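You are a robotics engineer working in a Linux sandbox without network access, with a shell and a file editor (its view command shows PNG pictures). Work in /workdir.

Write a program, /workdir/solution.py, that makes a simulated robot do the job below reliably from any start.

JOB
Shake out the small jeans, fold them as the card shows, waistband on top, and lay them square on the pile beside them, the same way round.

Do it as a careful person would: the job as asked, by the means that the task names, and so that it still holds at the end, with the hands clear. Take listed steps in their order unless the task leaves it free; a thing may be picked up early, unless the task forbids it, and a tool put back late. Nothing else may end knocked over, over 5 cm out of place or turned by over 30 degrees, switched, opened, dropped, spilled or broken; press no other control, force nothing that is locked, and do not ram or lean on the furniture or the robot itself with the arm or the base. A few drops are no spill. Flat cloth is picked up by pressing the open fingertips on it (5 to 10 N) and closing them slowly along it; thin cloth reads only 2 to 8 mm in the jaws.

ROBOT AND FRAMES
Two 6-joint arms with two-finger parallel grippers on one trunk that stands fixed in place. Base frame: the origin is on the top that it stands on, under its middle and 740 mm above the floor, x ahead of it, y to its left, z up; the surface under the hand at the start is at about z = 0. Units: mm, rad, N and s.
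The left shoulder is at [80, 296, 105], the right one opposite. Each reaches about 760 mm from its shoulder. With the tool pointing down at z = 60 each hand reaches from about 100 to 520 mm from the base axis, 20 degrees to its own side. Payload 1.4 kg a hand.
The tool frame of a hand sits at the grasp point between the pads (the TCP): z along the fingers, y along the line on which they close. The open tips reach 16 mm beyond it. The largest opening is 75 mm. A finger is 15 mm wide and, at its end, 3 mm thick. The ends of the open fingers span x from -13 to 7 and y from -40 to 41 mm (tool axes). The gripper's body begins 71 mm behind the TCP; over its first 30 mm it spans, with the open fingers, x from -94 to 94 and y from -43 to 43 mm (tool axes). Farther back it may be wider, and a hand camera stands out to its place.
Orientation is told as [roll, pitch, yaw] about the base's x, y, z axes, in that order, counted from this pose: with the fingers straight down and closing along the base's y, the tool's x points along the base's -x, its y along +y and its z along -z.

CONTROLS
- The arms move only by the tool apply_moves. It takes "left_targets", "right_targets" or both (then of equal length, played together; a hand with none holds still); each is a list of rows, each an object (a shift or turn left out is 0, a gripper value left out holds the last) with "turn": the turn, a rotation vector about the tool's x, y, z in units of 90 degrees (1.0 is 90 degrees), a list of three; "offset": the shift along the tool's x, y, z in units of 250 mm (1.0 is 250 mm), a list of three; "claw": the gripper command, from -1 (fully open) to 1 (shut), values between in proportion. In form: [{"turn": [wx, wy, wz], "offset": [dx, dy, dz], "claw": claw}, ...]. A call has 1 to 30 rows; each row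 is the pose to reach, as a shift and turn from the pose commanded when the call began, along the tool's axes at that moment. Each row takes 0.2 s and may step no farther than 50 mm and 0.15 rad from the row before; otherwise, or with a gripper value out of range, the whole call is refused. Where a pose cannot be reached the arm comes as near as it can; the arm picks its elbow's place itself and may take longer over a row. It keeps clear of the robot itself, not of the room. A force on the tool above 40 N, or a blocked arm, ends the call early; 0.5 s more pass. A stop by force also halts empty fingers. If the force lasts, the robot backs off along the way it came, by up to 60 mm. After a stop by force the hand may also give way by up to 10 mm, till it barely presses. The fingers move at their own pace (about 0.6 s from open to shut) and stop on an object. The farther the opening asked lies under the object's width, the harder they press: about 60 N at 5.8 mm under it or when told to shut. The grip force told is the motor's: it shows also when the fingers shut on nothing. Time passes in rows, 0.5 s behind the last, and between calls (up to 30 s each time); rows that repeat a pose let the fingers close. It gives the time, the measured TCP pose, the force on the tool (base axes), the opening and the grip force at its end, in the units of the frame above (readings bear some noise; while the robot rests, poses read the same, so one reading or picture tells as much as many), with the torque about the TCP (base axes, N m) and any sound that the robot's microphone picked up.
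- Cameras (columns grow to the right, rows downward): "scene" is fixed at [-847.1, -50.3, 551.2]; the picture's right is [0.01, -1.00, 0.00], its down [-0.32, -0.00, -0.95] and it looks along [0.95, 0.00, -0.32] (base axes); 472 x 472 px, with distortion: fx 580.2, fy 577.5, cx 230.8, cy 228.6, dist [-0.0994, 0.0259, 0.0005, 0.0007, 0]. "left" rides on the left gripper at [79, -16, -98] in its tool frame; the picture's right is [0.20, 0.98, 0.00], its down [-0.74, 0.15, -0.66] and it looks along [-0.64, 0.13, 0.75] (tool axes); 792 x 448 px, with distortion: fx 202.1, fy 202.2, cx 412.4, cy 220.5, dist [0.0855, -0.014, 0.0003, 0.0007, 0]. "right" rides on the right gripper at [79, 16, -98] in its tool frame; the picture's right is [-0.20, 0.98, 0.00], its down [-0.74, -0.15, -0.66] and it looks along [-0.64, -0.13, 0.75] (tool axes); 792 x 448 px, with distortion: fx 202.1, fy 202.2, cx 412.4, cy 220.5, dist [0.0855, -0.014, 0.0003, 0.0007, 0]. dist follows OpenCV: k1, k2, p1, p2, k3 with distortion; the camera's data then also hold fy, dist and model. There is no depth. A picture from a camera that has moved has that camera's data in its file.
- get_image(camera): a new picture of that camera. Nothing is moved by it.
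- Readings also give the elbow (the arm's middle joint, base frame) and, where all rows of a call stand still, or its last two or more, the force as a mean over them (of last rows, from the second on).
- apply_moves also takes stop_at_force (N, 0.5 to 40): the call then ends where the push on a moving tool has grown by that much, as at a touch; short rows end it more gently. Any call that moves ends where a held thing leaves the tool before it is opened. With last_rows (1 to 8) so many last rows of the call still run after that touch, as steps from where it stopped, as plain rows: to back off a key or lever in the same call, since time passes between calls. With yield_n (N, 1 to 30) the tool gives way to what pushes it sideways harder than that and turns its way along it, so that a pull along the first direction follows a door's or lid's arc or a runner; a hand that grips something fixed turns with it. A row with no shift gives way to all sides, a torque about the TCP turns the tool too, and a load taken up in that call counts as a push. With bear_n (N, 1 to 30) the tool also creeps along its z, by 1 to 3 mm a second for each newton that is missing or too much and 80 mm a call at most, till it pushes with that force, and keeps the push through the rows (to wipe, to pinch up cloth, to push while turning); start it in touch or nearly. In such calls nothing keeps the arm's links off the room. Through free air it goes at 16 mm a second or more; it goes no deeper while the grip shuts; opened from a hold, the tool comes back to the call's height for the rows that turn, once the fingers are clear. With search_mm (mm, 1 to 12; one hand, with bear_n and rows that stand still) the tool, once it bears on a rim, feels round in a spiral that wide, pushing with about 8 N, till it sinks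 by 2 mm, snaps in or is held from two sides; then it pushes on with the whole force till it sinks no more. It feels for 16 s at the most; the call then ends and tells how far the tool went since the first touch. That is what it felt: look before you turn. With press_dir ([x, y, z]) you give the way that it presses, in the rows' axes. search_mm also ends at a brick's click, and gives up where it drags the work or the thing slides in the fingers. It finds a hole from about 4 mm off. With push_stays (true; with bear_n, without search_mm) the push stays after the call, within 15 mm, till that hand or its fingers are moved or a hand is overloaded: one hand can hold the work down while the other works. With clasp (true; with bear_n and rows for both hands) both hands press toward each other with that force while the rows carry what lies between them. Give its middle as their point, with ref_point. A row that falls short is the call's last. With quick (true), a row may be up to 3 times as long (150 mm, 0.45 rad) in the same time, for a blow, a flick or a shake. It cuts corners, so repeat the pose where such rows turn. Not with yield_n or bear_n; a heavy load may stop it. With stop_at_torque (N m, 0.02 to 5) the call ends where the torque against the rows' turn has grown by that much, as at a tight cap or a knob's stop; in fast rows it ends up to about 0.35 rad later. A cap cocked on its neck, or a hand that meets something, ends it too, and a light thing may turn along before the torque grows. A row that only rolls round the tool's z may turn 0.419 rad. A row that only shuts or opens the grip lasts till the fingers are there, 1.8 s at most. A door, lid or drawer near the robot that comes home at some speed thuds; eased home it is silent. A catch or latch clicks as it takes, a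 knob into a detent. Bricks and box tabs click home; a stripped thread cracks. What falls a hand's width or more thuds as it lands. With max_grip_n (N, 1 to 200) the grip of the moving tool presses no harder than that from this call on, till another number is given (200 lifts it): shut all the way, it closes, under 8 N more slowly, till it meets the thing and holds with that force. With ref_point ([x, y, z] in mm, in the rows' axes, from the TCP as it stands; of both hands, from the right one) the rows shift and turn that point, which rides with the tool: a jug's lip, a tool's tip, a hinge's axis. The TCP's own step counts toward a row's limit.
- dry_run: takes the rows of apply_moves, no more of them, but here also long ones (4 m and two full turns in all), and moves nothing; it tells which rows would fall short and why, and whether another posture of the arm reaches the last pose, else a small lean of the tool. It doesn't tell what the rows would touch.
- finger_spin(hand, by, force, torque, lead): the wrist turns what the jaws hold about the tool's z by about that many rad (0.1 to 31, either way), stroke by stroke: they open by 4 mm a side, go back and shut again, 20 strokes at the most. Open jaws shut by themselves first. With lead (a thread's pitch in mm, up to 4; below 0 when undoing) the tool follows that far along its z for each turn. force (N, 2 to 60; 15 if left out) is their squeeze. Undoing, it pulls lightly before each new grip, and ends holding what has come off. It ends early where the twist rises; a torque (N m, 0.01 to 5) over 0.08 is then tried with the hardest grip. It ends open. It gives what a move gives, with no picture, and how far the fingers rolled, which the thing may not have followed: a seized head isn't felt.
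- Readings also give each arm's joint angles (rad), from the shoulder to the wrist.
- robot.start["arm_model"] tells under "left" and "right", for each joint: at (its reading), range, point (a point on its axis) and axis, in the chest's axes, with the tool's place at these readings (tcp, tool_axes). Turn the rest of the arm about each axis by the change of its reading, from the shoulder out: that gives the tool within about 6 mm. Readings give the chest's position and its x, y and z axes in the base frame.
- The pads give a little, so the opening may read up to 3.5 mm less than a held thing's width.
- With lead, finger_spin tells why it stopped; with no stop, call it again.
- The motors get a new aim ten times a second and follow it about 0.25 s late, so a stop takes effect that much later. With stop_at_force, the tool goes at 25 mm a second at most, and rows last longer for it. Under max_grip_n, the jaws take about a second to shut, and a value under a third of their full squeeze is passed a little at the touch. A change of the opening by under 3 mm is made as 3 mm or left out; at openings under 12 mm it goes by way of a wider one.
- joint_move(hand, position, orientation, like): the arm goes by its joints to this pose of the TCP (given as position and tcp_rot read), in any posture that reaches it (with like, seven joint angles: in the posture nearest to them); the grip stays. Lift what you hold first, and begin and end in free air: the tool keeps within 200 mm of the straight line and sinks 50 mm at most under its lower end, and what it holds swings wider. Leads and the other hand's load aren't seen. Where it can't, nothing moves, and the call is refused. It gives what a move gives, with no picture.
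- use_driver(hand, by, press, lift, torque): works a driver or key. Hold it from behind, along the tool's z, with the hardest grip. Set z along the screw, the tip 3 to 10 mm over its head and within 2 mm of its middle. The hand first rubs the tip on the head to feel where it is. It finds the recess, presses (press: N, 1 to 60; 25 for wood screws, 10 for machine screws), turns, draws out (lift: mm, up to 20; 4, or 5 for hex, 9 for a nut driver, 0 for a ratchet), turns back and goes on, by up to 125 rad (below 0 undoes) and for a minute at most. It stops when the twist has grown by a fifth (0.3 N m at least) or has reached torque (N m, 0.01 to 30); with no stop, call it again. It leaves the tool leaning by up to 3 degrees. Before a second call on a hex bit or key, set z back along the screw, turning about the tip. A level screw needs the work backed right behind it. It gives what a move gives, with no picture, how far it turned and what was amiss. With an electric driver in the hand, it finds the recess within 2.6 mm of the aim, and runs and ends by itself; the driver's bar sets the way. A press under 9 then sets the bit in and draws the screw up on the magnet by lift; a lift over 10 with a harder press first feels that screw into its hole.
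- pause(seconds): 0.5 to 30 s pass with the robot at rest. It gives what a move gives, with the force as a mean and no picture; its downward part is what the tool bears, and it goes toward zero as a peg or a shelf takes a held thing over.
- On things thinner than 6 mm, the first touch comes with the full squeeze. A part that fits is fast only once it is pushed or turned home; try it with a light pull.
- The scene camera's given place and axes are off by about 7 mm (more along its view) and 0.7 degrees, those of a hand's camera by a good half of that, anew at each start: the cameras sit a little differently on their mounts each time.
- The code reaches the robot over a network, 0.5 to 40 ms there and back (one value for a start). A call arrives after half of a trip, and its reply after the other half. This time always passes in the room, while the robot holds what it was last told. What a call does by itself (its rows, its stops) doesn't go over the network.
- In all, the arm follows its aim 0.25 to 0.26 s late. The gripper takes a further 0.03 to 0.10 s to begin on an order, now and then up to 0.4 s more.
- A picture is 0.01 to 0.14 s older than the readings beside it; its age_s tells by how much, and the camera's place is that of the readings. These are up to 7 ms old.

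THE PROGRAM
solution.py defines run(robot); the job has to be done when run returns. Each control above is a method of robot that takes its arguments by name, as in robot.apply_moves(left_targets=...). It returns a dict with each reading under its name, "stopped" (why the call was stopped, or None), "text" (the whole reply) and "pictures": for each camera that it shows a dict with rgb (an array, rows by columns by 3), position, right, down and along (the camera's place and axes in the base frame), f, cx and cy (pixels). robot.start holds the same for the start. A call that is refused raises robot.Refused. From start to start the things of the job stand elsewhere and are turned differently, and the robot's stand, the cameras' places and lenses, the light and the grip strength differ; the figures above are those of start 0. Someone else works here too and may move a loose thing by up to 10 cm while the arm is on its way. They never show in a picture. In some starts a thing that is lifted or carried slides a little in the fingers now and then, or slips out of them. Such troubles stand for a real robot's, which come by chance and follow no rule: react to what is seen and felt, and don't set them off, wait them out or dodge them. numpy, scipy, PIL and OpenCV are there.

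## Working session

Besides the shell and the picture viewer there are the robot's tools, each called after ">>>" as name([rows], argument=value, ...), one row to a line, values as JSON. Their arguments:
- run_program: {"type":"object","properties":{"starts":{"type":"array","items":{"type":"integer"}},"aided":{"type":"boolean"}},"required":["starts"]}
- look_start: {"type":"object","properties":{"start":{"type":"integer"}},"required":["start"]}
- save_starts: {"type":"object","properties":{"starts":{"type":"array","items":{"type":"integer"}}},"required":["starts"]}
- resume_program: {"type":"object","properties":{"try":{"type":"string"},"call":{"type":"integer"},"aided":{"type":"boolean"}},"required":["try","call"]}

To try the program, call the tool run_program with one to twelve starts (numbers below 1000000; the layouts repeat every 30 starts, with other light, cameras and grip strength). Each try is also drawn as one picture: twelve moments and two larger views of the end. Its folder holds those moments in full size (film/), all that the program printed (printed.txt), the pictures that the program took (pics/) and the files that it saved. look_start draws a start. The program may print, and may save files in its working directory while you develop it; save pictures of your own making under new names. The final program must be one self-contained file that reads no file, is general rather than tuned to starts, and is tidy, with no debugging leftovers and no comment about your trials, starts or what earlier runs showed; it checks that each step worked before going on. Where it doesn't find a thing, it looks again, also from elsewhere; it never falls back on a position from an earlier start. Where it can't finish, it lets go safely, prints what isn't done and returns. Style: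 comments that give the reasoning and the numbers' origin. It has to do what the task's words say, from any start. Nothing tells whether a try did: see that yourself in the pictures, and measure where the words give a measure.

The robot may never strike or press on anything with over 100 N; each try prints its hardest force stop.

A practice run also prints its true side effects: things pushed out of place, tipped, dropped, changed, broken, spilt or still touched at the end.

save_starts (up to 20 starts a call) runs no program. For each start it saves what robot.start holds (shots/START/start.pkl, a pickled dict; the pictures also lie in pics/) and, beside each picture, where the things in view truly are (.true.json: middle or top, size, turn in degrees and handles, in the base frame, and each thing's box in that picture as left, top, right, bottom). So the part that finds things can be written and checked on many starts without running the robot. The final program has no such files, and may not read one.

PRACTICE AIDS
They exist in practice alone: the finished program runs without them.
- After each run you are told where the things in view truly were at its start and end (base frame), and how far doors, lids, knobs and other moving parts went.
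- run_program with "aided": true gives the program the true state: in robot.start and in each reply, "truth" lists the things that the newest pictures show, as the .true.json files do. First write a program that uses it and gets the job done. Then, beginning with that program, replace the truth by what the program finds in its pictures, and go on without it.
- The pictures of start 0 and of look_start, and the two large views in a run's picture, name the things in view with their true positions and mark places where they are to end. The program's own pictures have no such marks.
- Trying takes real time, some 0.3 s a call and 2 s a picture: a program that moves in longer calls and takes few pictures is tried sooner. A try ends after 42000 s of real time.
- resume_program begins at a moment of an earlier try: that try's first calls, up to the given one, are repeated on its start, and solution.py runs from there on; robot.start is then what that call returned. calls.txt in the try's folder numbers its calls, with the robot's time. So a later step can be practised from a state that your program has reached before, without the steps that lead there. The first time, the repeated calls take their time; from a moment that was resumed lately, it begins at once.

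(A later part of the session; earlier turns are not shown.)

View /workdir/tmp/a.png

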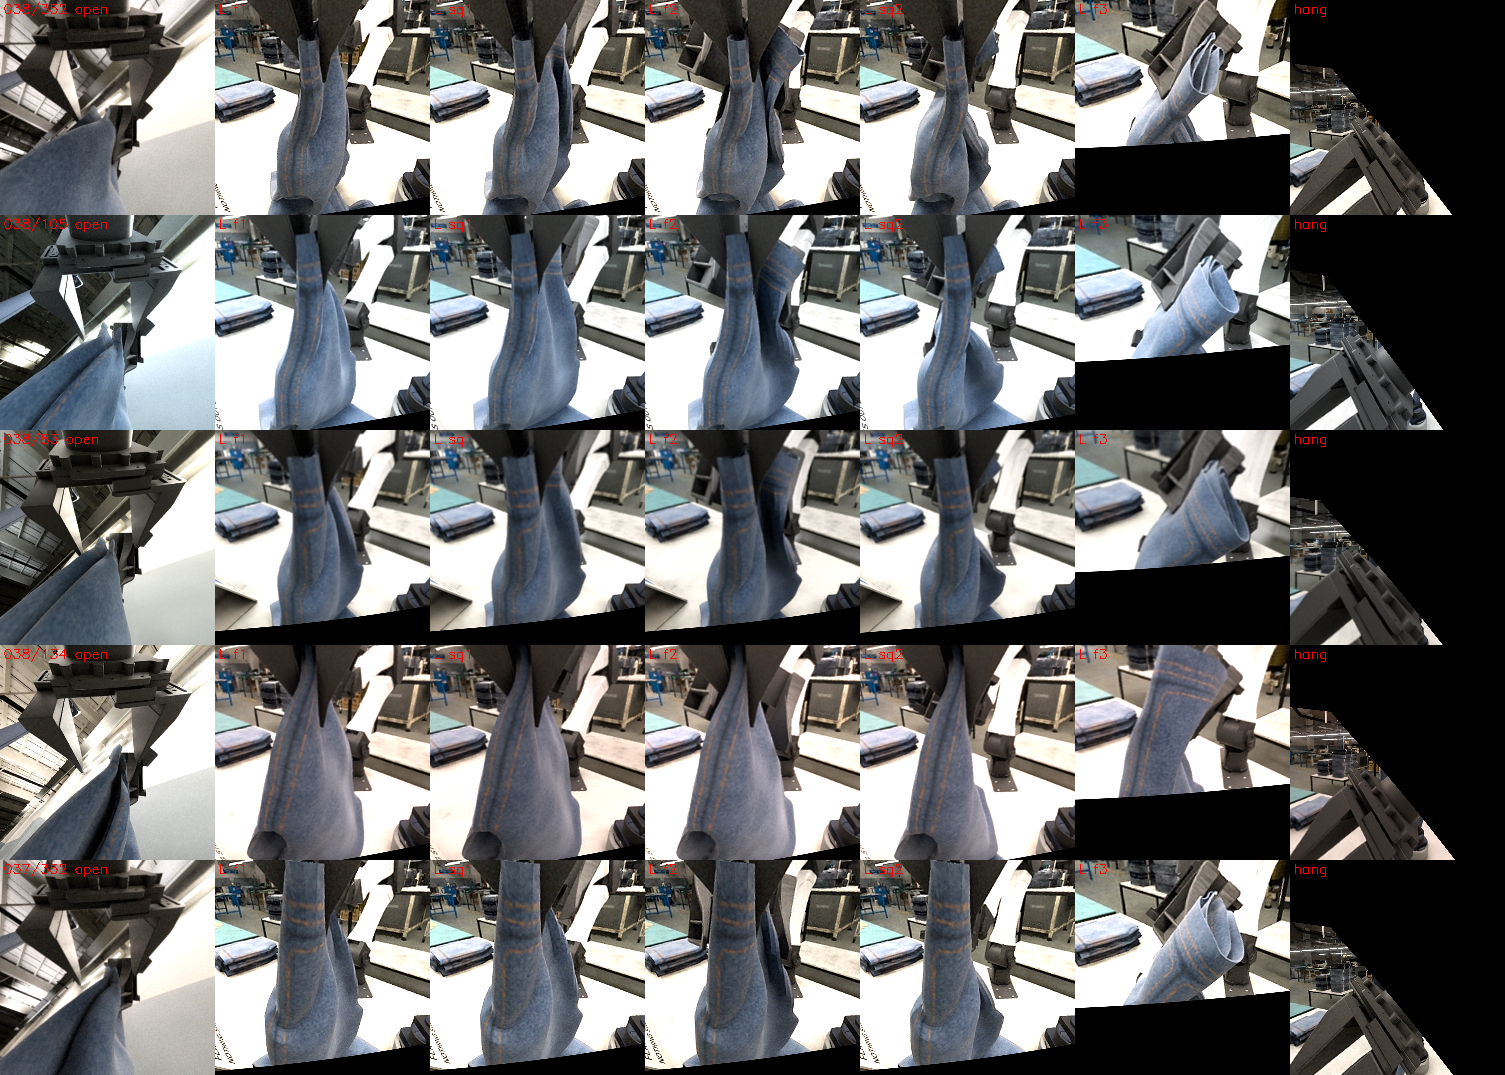

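```bash
cd /workdir; ls; wc -l fin/*
```

```text
__pycache__
dev
fin
pics
runs
shots
solution.py
start0
tmp
  189 fin/a_arms.py
  167 fin/b_plan.py
  126 fin/c_move.py
  192 fin/d_cam.py
  176 fin/e_find.py
   76 fin/f_grip.py
  444 fin/g_steps.py
 1370 total
```

```bash
cd /workdir; cat fin/g_steps.py
```

```text
# ------------------------------------------------------------------ step 1: looking round
# Postures (see Q_LOW) from which the cameras see the table from 40 cm up, well over the card. They differ in
# every wrist joint, as the calibration needs. The right hand's second one looks down on the table's right end.
RIGHT_VIEWS = [(-0.35, -0.4, 0, -0.22, -0.25, 1.9), (-0.67, 0.48, -0.82, -0.52, -0.63, 1.45),
               (0.19, -0.37, 0.19, -0.15, -0.62, 0.25), (0.5, -0.4, 0, -0.22, -0.25, 1.9)]
LEFT_VIEWS = [(-0.6, -0.4, 0, -0.22, 0.25, -1.9), (-1.15, -0.4, 0, -0.22, 0.25, -1.9),
              (-1.2, -0.37, 0.19, -0.15, 0.62, -0.25), (-1.25, -0.45, 0, -0.22, -0.25, 1.9)]
LEFT_RAISED = np.array([-0.05, -0.45, -0.2, -0.2, 0, -0.2])
LEFT_WATCHING = (-1.05, -0.57, -0.01, -0.29, 0.05, 2.0)         # beside the card, looking along its foot
LEFT_ASIDE = (-0.58, -0.66, 0.14, -0.34, -0.35, 1.95)           # 9 cm farther off, out of the hanging jeans' way


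def leave_wall(left):
    """The left hand starts between the wall and the card's end: it backs out, wrist first, before it rises."""
    out = left.reach(left.tip + TABLE.at(-80, -20, 20), wrist_angles(left.joints) - [0.15, 0, 0])
    try:
        left.follow([np.clip(out, Q_LOW, Q_HIGH), LEFT_RAISED])
    except Trouble:     # it brushed the wall
        left.follow([left.shifted(left.joints, TABLE.at(-30, -40, 20)), LEFT_RAISED])


def calibrated_views(arm, views, known=()):
    pics = [arm.first_picture]
    for nudge in (0.0, 0.1):
        for view in views:
            arm.go(np.array(view) + nudge * np.array([1, 0, -1, 0, 1, 0]))
            pics.append(arm.picture())
        fitted = calibrate(arm, pics, known)
        if fitted is not None:
            return fitted[1:]
    raise Trouble("the %s hand's camera could not be calibrated" % arm.side)


def survey(left, right):
    """Calibrate both hands and find the card and the pile. Returns the points of the heap."""
    room = right.room
    leave_wall(left)
    near = calibrated_views(right, RIGHT_VIEWS)
    right.go(RIGHT_VIEWS[0])
    pics = near + calibrated_views(left, LEFT_VIEWS, near)
    room.card = find_card(pics) or look_for(right, TABLE.area((150, 600), (250, 350), 130),
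                                            lambda pic: find_card(pics + [pic]), "the card")
    left.go(LEFT_WATCHING)

    def sort_out(pic):
        pieces = cloth_in(room, near + [pic])
        if len(pieces) > 1:
            place = pieces[0].mean(0)
            room.pile = find_pile(room, pic, place, pile_top(near, place))
        return max(pieces[1:], key=len) if room.pile else None

    heap = sort_out(near.pop(1))
    return look_for(right, TABLE.area((300, 800), (-150, 150), 0), sort_out, "the pile") if heap is None else heap


def watch(left):
    """A picture of the working place, from the left hand."""
    left.go(LEFT_WATCHING)
    return left.picture()


def look_at_jeans(arm, points, height, read):
    """A new chart of the jeans that were last seen at these points, their points now, and what read makes of both."""
    def find(pic):
        chart = Chart(pic, height)
        pieces = loose_cloth(arm.room, chart)
        found = read(chart, max(pieces, key=len)) if pieces else None
        return found and (chart, max(pieces, key=len), found)

    middle, long, wide = box(points)
    return look_for(arm, middle.area((-long / 2, long / 2), (-wide / 2, wide / 2), 10), find, "the pair of jeans")


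# ------------------------------------------------------------------ step 2: shaking out
def work_axes(room, needed=630):
    """The table's axes, shifted to the left if the pile leaves less than the needed stretch of x free."""
    return TABLE.moved(np.clip(TABLE.of(room.pile.middle.origin)[0] - room.pile.width / 2 - needed, -50, 0), 0)


def hanging(room, x, y, z, towards, rise, weights=(3, 1, 1), slack=6):
    """A knot for the hand that holds one corner of the band, with the jaws one over the other."""
    return Knot(work_axes(room).at(x, y, z), TABLE.pointing(towards, rise, 90), weights, slack)


NIP = 22
ALOFT = (140, 85, 670, 95, 10, 2)       # by a corner, the jeans hang 625 mm long, and the arm sags 25 mm


def peel(arm, heap):
    """One leg lies folded across the waistband: take it by its tip and lay it back, away from the band.

    Returns where the band's corner should then lie. The distances are those of jeans dropped in this way.
    """
    for _ in range(3):
        chart, heap, axes = look_at_jeans(arm, heap, 8.0, lambda chart, points: heap_axes(points))
        tip = Frame(outermost(heap, 0.41 * axes.x - 0.91 * axes.y, 6), axes.angle)
        # The leg unfolds at 110 degrees, but the arm's base may stand there. 255 mm out it is still slack.
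        ends = [axes.moved(25, 10, 110 + off).at(255, 0) for off in sorted(range(-60, 61, 3), key=abs)]
        over, end = axes.at(42, 18), max(ends, key=lambda place: min(length(place - arm.base), 178))
        swing = np.clip(np.degrees(bearing(end - arm.base) - bearing(over - arm.base)), -70, 70)
        back = [Knot(place + z * UP, axes.closing(k * swing), (0.6, 0.1, 0.2), slack) for place, z, k, slack in
                ((over, 300, 0, 10), ((over + end) / 2, 220, 0.5, 15), (end, 85, 1, 10), (end, 150, 1, 15))]
        way = pinch(arm, Grip(tip.moved(-40, 53), 6, FULL_OPEN, 0, 0, FULL_OPEN, 7, np.eye(3)), chart, back)
        if way is not None and arm.width > 1.5:
            arm.follow(way[:-1], 40)
            let_go(arm, way[-1:], 50, 45)
            return axes.moved(-22, -80, -10)
        if way is not None:
            let_go(arm, way[:2], 50)
    raise Trouble("the upper leg could not be gripped")


def take_corner(arm, corner):
    """Nip the waistband's free corner, where it is folded at the side seam, and hang the jeans from it."""
    def find(pic):
        chart = Chart(pic, 8.0)
        found = find_corner(nearest(loose_cloth(room, chart), corner.origin), corner, (15, 85), 15, 35)
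        return found and (chart, found)

    room = arm.room
    aloft = hanging(room, *ALOFT)
    for bite in (NIP, NIP + 3, NIP + 6):       # a deeper bite holds more surely, but puckers the band
        chart, corner = look_for(arm, corner.area((-40, 180), (-30, 90), 5), find, "the waistband")
        turn = np.degrees(corner.angle - TABLE.angle)
        up = [hanging(room, *work_axes(room).of(corner.origin + k * (aloft.tip - corner.origin)), z, towards, rise, 0.4, 11)
              for k, z, towards, rise in ((0.25, 178, turn, -65), (0.65, 455, (turn + 95) / 2, -15))]
        way = pinch(arm, Grip(corner.moved(bite, 14, 180), 4, bite + 24, 1.5, 15, 5.6, 6, HALF_TURN), chart, up + [aloft])
        if way is not None and arm.width > 1.5:
            return arm.follow(way)
        if way is not None:
            let_go(arm, way[:2], 40)
    raise Trouble("the waistband could not be gripped")


# ------------------------------------------------------------------ step 3: leg on leg
# Two ways to lay the waist out, as knots (see hanging). The jeans are drawn along the table till the band's lower corner,
# 200 mm under the hand, meets it; the hand then draws the band towards the robot, so that this corner trails out flat.
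LAYS = [[(220, 115, 480, 110, -10), (380, 130, 350, 110, -45), (520, 130, 235, 120, -70), (505, 20, 170, 120, -70),
         (480, -80, 110, 105, -60), (470, -170, 35, 90, -50)],
        [(200, 105, 480, 60, -10), (350, 120, 340, 50, -50), (480, 135, 200, 60, -80), (430, 40, 150, 70, -75),
         (420, -70, 110, 80, -60), (470, -170, 35, 90, -50)]]
BACK_ALOFT = [(430, -20, 250, 90, -50, 0.5, 10), (300, 60, 480, 85, -10, 0.5, 10), ALOFT]


def free_corner(room, pic):
    """The band's far corner after a lay, unless it is tucked under: then the outline is blunt there."""
    axes = work_axes(room)
    points = nearest(loose_cloth(room, Chart(pic, 9.0)), axes.at(350, 0))
    points = points[abs(axes.of(points)[0] - 460) < 130]
    if len(points):
        corner = outermost(points, axes.moved(0, 0, 45).x, 2)
        return corner if opening_angle(points, corner) < 118 else None


def spread(arm, lay):
    """Shake the jeans and lay their waist out flat, keeping hold. Returns the place of the band's other corner."""
    room = arm.room
    shake(arm)
    way = arm.plan([hanging(room, *k, 0.5, 11) for k in lay[:2]] + [hanging(room, *k) for k in lay[2:-1]]
                   + [hanging(room, *lay[-1], (10, 2, 2), 3)])
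    arm.follow(way[:3], 38)
    arm.follow(way[3:], 32)
    check_hold(arm)
    return free_corner(room, watch(arm.other))


def side_seam(room, pic, guess):
    """The band's lower corner in a picture from just above it, as axes: x down the side seam, y along the band."""
    chart = Chart(pic, 8.0)
    points = Chart.POINTS[ndimage.binary_opening((chart.blue > 0.14) & (chart.light > 0.2), iterations=2) & off_pile(room, chart)]
    near = points[length(points - guess.origin) < 55]
    if len(near) < 30:
        return guess
    guess = Frame(outermost(near, guess.moved(0, 0, -135).x, 3), guess.angle)
    seam = find_corner(points, guess, (8, 50), 12, 22)
    return seam if seam and abs(seam.angle - guess.angle) < 0.5 else guess


PIN = 19
BOTH_HALVES = 3.5       # half of the band, two layers, reads 3 mm in the jaws; both halves read 4 or more


def join_corners(arm, corner):
    """Lay the held corner on the other one and grip both. Tells whether the jaws hold both.

    Let go, the fold would spring back. So one finger keeps it pinned while the other reaches past the lower corner.
    """
    # As the band is folded over, the lower corner rolls outward by some 25 mm: keep looking at it on the way.
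    start = arm.here.tip * [1, 1, 0]
    seam = Frame(corner + TABLE.at(0, 25), bearing(corner - start) + np.radians(85))
    for arc in (((0.15, 75, -25, (8, 0.3, 0.3), 5), (0.55, 105, 0, (8, 0.3, 0.3), 5)),
                ((0.8, 85, 0, (8, 0.3, 0.3), 4), (0.94, 55, 0, (20, 2, 2), 2)), ((0.98, 52, 0, (20, 2, 2), 2),)):
        spot = seam.moved(22, PIN, -85)
        arm.follow(arm.plan([Knot(start + k * (spot.origin - start) + z * UP, TABLE.closing(95 - 20 * k, -tilt), *how)
                             for k, z, tilt, *how in arc]), 30)
        seam = side_seam(arm.room, arm.picture(), seam)
    grip = Grip(seam.moved(22, PIN, -85), 8, 48, 6, 22, 11, 6, np.eye(3))
    wide = np.r_[np.arange(16, grip.opening - 3, 9.0), grip.opening]
    reach = [(w, jaws(grip, w - 3, tilt=tilt)) for w, tilt in zip(wide, np.linspace(-3, -9, len(wide)))]
    reach += [(grip.opening, jaws(grip, grip.opening, tilt=tilt)) for tilt in (0, None)]
    openings, knots = zip(*reach, *closing(grip))
    q = steer(arm, [jaws(grip, 4, tilt=0), *knots, *lifting(grip)], arm.aim)
    above = arm.shifted(q[0], 24 * UP)
    arm.play(arm.paced([above], 20) + [above])
    pressed = q[1:-2] + touch_down(arm, q[0], grip.force)
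    stroke(arm, pressed[:len(reach)], openings, grip.force)
    stroke(arm, pressed[len(reach):], openings[len(reach):], grip.force)
    arm.follow([q[-2:]])
    check_hold(arm)
    return arm.width > BOTH_HALVES


def holding(frame, x, y, z, towards, rise, roll=0, weights=(1, 3, 1), slack=3):
    return Knot(frame.at(x, y, z), frame.pointing(towards, rise, roll), weights, slack)


HOIST = [(445, 130, 400, 75, -10, 0, 0.5, 12), (325, 135, 620, 95, 22, 0, 0.5, 10), (16, 150, 665, 140, 28)]


def hoist(arm):
    """Hang the jeans by the joined corners, so that leg falls on leg. Tells whether both corners stayed in the jaws."""
    arm.other.go(LEFT_ASIDE)
    # The hand first leans away from the pile, so that the wrist unwinds the right way round.
    away = Knot(arm.here.tip + TABLE.at(-30, -8, 100), TABLE.closing(85, -15) @ turn_about(1, np.radians(-27)), 0.5, 8)
    arm.follow(arm.plan([away] + [holding(TABLE, *k) for k in HOIST]))
    check_hold(arm)
    return arm.width > BOTH_HALVES


def flat(frame, x, y, z, towards=90, rise=0, roll=0, weights=3, slack=3):
    """A knot for the hand that holds the band flat. The angles are the band's; the fingers cross it at 15 degrees."""
    return Knot(frame.at(x, y, z), frame.pointing(towards, rise, roll) @ turn_about(1, np.radians(-15)), weights, slack)


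MEETING, MEETING_HEIGHT = TABLE.moved(118, 118, 127), 305.0
LEFT_IN = [(70, 45, -15), (20, -8, -8), (16, -32, -5), (24, -57, -5), (45, -43, -28), (58, -21, -52)]
RIGHT_IN = [(0, 0, 5, -25), (14, -28, 20, -12), (43, -40, 20, -12), (43, -20, 5, -45)]
TO_MEETING = [(30, 150, 600, 140, 20), (150, 140, 530, 140, 10), (250, 130, 400, 140, -5), (200, 120, 320, 155, -15)]


def grip_flat(right, left):
    """Held by its very corner, the band droops and curls. The left hand holds it while the right one takes half of it."""
    band, z = MEETING, MEETING_HEIGHT
    right.follow(right.plan([holding(TABLE, *k, 0, 1, 8) for k in TO_MEETING] + [holding(band, 0, 0, z, 50, -15, 0, 8, 1)]))
    right.settle()
    way = plan(left, [holding(band, x, 0, z + up, 180, rise, 0, 60, 1) for x, up, rise in LEFT_IN])
    left.play(left.way_to(way[0][-1], FULL_OPEN))
    trim = left.settle()
    left.follow(way[1:4], 25, (trim, trim))
    left.squeeze(0)
    held = left.width > BOTH_HALVES
    if held:
        left.follow(way[4:], 25, (trim, trim))
        way = right.plan([flat(band, x, 0, z + up, towards, 5, roll, 20, 1) for x, up, towards, roll in RIGHT_IN])
        right.follow(way[:1], 30)
        trim = right.settle(1)
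        right.squeeze(FULL_OPEN)
        right.follow(way[1:3], 20, (trim, trim))
        right.squeeze(0)
    left.squeeze(45)
    left.follow(left.plan([holding(band, 130, 0, z + 70, 180, -40, 0, 1, 5)]))
    if held:
        right.follow(way[3:])
    left.go(LEFT_ASIDE)
    check_hold(right)
    return held


def halve(arm):
    """Fold the waist side seam on side seam; the hand ends up holding both halves of the band, flat."""
    for lay in 3 * LAYS:
        corner = spread(arm, lay)
        joined = corner is not None and join_corners(arm, corner)
        if joined and hoist(arm) and grip_flat(arm, arm.other):
            return
        arm.follow(arm.plan([hanging(arm.room, *k) for k in BACK_ALOFT[-1 if joined else 0:]]))
    raise Trouble("the corners of the waistband could not be joined")


# ------------------------------------------------------------------ step 4: the first fold of three
def lane_in(room):
    """Axes for drawing the jeans out: from beside the mast, past the card, to where the fold will lie, short of the pile."""
    axes = work_axes(room, 570)
    clear = -room.card.foot.of(axes.at(430, 0))[1]
    middle = np.clip(clear - 95, 102, 140)
    start, band = axes.at(26, min(middle + 30, 150)), axes.at(300, middle)
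    axes = Frame(start, bearing(band - start))
    return axes, min(axes.of(room.pile.middle.origin)[0] - room.pile.width / 2 - 75, 515)


RAISE = [(0.8, 400, 90, -10, -25, 0.5, 12), (0.5, 620, 90, 5, -45, 0.5, 10), (0, 650, 85, 9, -45, 10)]
DRAG = [(0.01, 590, 85, 5, -45), (0.3, 555, 85, 3, -45), (0.4, 520, 85, 0, -40), (0.58, 450, 90, 0, -30),
        (0.8, 355, 90, 0, -20), (0.95, 260, 90, 0, -15), (1, 195, 90, 0, -15)]
FOLD_BACK = [(480, 92, 145, 90, 0, -20), (415, 98, 150, 90, -5, -35), (340, 108, 135, 90, -12, -55), (280, 120, 100, 90, -18, -78),
             (256, 116, 70, 90, -22, -90, 3, 1.5), (244, 100, 46, 90, -28, -90, 3, 1.5), (240, 80, 28, 90, -32, -90, 3, 1.5)]


def find_legs(room, pic, lane):
    """The corner of the hems at the side seam, as axes along the legs, and how wide both legs lie together."""
    points = nearest(loose_cloth(room, Chart(pic, 6.0)), lane.at(200, -45))
    x, y = lane.of(points)
    if len(points):
        hem = np.percentile(x, 0.5)
        legs = find_corner(points, lane.moved(hem, np.percentile(y[x < hem + 200], 5)), (20, 200), 100, 45)
        if legs is not None:
            x, y = legs.of(points)
            return legs, np.ptp(np.percentile(y[x < 200], [0.3, 99.7]))
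    return None, np.inf


def draw_out(arm):
    """Hang the halved jeans, shake them, and draw them out along the lane, hems first, till leg lies on leg."""
    def along_lane(path):
        return arm.plan([flat(lane, share * run, 0, *rest) for share, *rest in path])

    lane, run = lane_in(arm.room)
    arm.follow(along_lane(RAISE[-1:]))
    for widest in (150, 150, 155, 160, 170):        # one leg is 120 mm wide at the knee
        shake(arm)
        way = along_lane(DRAG)
        trim = arm.settle(1)
        arm.follow(way, 36, (trim, 0.5 * trim))
        check_hold(arm)
        legs, width = find_legs(arm.room, watch(arm.other), lane)
        if width < widest:
            return legs, 0.5 * trim
        arm.other.go(LEFT_ASIDE)
        arm.follow(along_lane(RAISE))
    raise Trouble("the legs would not lie on each other")


def fold_waist_back(arm, legs, trim):
    """Lay the waist back over the legs and let go of it."""
    way = arm.plan([flat(legs, *k) for k in FOLD_BACK])
    arm.follow(way[:4], 32, (trim, 0.4 * trim))
    arm.follow(way[4:], 25, (0.4 * trim, 0.3 * trim))
    check_hold(arm)
    let_go(arm, arm.plan(backing_off(arm.here)), 26)


# ------------------------------------------------------------------ step 5: the second fold, onto the pile
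BITE = 35
ONTO_PILE = [(-215, 1, 245, 0), (-200, 1, 185, 15), (-138, 0.7, 135, 25), (-63, 0.3, 95, 40), (-18, 0.1, 55, 55), (0, 0, 22, 60)]


def over_pile(arm):
    """A picture from above the pile. The calibration has seen this posture, so it is truer than any other."""
    arm.play(arm.way_to(RIGHT_VIEWS[1], PEEK, 140.0))
    return arm.picture()


def look_at_pile(arm):
    def find(pic):
        return find_pile(arm.room, pic, pile.middle.origin, pile.top)

    pile = arm.room.pile
    return find(over_pile(arm)) or look_for(arm, pile.middle.area((-150, 150), (-125, 125), pile.top), find, "the pile")


def lay_on_pile(arm, legs):
    """Pinch the band with the legs under it, and lay the packet on the pile, fold first; the hems tuck under."""
    room = arm.room
    pile = room.pile = look_at_pile(arm)
    points = legs.area((0, 420), (0, 170), 0)
    for bite in (BITE, BITE + 5, BITE + 10):
        chart, points, band = look_at_jeans(arm, points, 20.0, lambda chart, points: find_band(chart, points, legs.x))
        spot = band.moved(bite, 0, 180)
        # The hand must lean to reach the pile, but within 30 cm of the arm's base its camera would then meet that.
        leaning = np.interp(length(spot.origin - arm.base), (260, 300), (20, 40))
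        lean, swing = turn_about(1, -np.radians(leaning)), 1.1 * (40 - leaning)
        end = pile.middle.moved((band.of(points)[0].max() - bite) / 2 + 12, 3)
        turn = (np.degrees(end.angle - spot.angle) + 180) % 360 - 180
        knots = [Knot(spot.at(x, 0, z), spot.closing(k * turn, -tilt) @ lean, weights, 6) for x, z, k, tilt, weights in
                 ((-47, 130, 0, 20, (1, 4, 1)), (-142, 225, 0.15, 0, (1, 4, 1)), (-222, 325, 0.5, 0, (0.3, 2, 0.3)))]
        knots += [Knot(end.at(x, k * swing, pile.top + 8 + z), end.closing(0, -tilt) @ lean,
                       *(((1, 4, 1), 2) if z > 60 else (3, 1.5))) for x, k, z, tilt in ONTO_PILE]
        way = pinch(arm, Grip(spot, 20, FULL_OPEN, 12, 15, 22, 9, lean), chart, knots + backing_off(knots[-1]))
        if way is not None and arm.width > 9.5:
            arm.follow(way[:6], 32)
            check_hold(arm)
            trim = arm.settle(1)
            arm.follow(way[6:-3], 24, (trim, 0.3 * trim))
            return let_go(arm, way[-3:], 42, 25)
        if way is not None:
            let_go(arm, way[:2], 60)
    raise Trouble("the folded jeans could not be gripped")


PATS = [(-80, 55), (-80, 0), (-80, -55), (98, -50), (98, 48)]


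def smooth_down(arm):
    """Pat down the fold, which stands open in a loop, and the band's ends, which the pinch has lifted."""
    pile = arm.room.pile
    turn = pile.middle.closing(0) @ turn_about(1, np.radians(-35))
    way = plan(arm, [Knot(pile.middle.at(x, y, pile.top + z), turn, 0.5, 1) for x, y in PATS for z in (85, 30, 85)])
    arm.play(arm.way_to(way[0][-1], 25, pile.top + 70))
    for over, down, up in zip(way[::3], way[1::3], way[2::3]):
        arm.play(arm.paced([over]) + [over[-1], (over[-1] + down[-1]) / 2, down[-1]] + [arm.pressing(down[-1], 6)] * 3
                 + [down[-1], up[-1]])


def inspect(arm):
    """Check that all of the jeans lie on the pile, and none of them over its edges."""
    room, pile = arm.room, arm.room.pile
    chart = Chart(over_pile(arm), pile.top + 28)       # half way up the packet
    x, y = pile.middle.of(nearest(patches(room, chart.denim), pile.middle.origin))
    over = np.percentile(np.maximum(abs(x) - pile.length / 2, abs(y) - pile.width / 2), 99.9) if len(x) else np.inf
    if over > 15:
        raise Trouble("the jeans stick out from the pile by %.0f mm" % over)


# ------------------------------------------------------------------ the job
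def give_up(left, right):
    """Lower what the right hand holds to the table, let go, and draw both hands clear."""
    def put_down():
        if right.opening < 1 and right.width > 1.2 and right.tip[2] > 130:
            right.follow(right.plan([Knot(TABLE.at(330, 50, 90), TABLE.pointing(90, -50), 0.2, 15)]), 30)

    for step in (lambda: left.squeeze(45), lambda: left.go(LEFT_ASIDE), put_down, lambda: right.squeeze(45),
                 lambda: right.follow(right.plan(backing_off(right.here))), lambda: right.go(RIGHT_VIEWS[0])):
        try:
            step()
        except (Trouble, right.robot.Refused) as trouble:
            print("While letting go:", trouble)


def run(robot):
    room = Room()
    left, right = Arm(robot, room, "left"), Arm(robot, room, "right")
    left.other, right.other = right, left
    to_do = ["shaken out", "folded", "laid square on the pile"]
    try:
        take_corner(right, peel(right, survey(left, right)))
        to_do.pop(0)
        halve(right)
        legs, trim = draw_out(right)
        fold_waist_back(right, legs, trim)
        lay_on_pile(right, legs)
        to_do.pop(0)
        inspect(right)
    except (Trouble, robot.Refused) as trouble:
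        print("Not done: the jeans are not %s; %s." % (", nor ".join(to_do), trouble))
        give_up(left, right)
```

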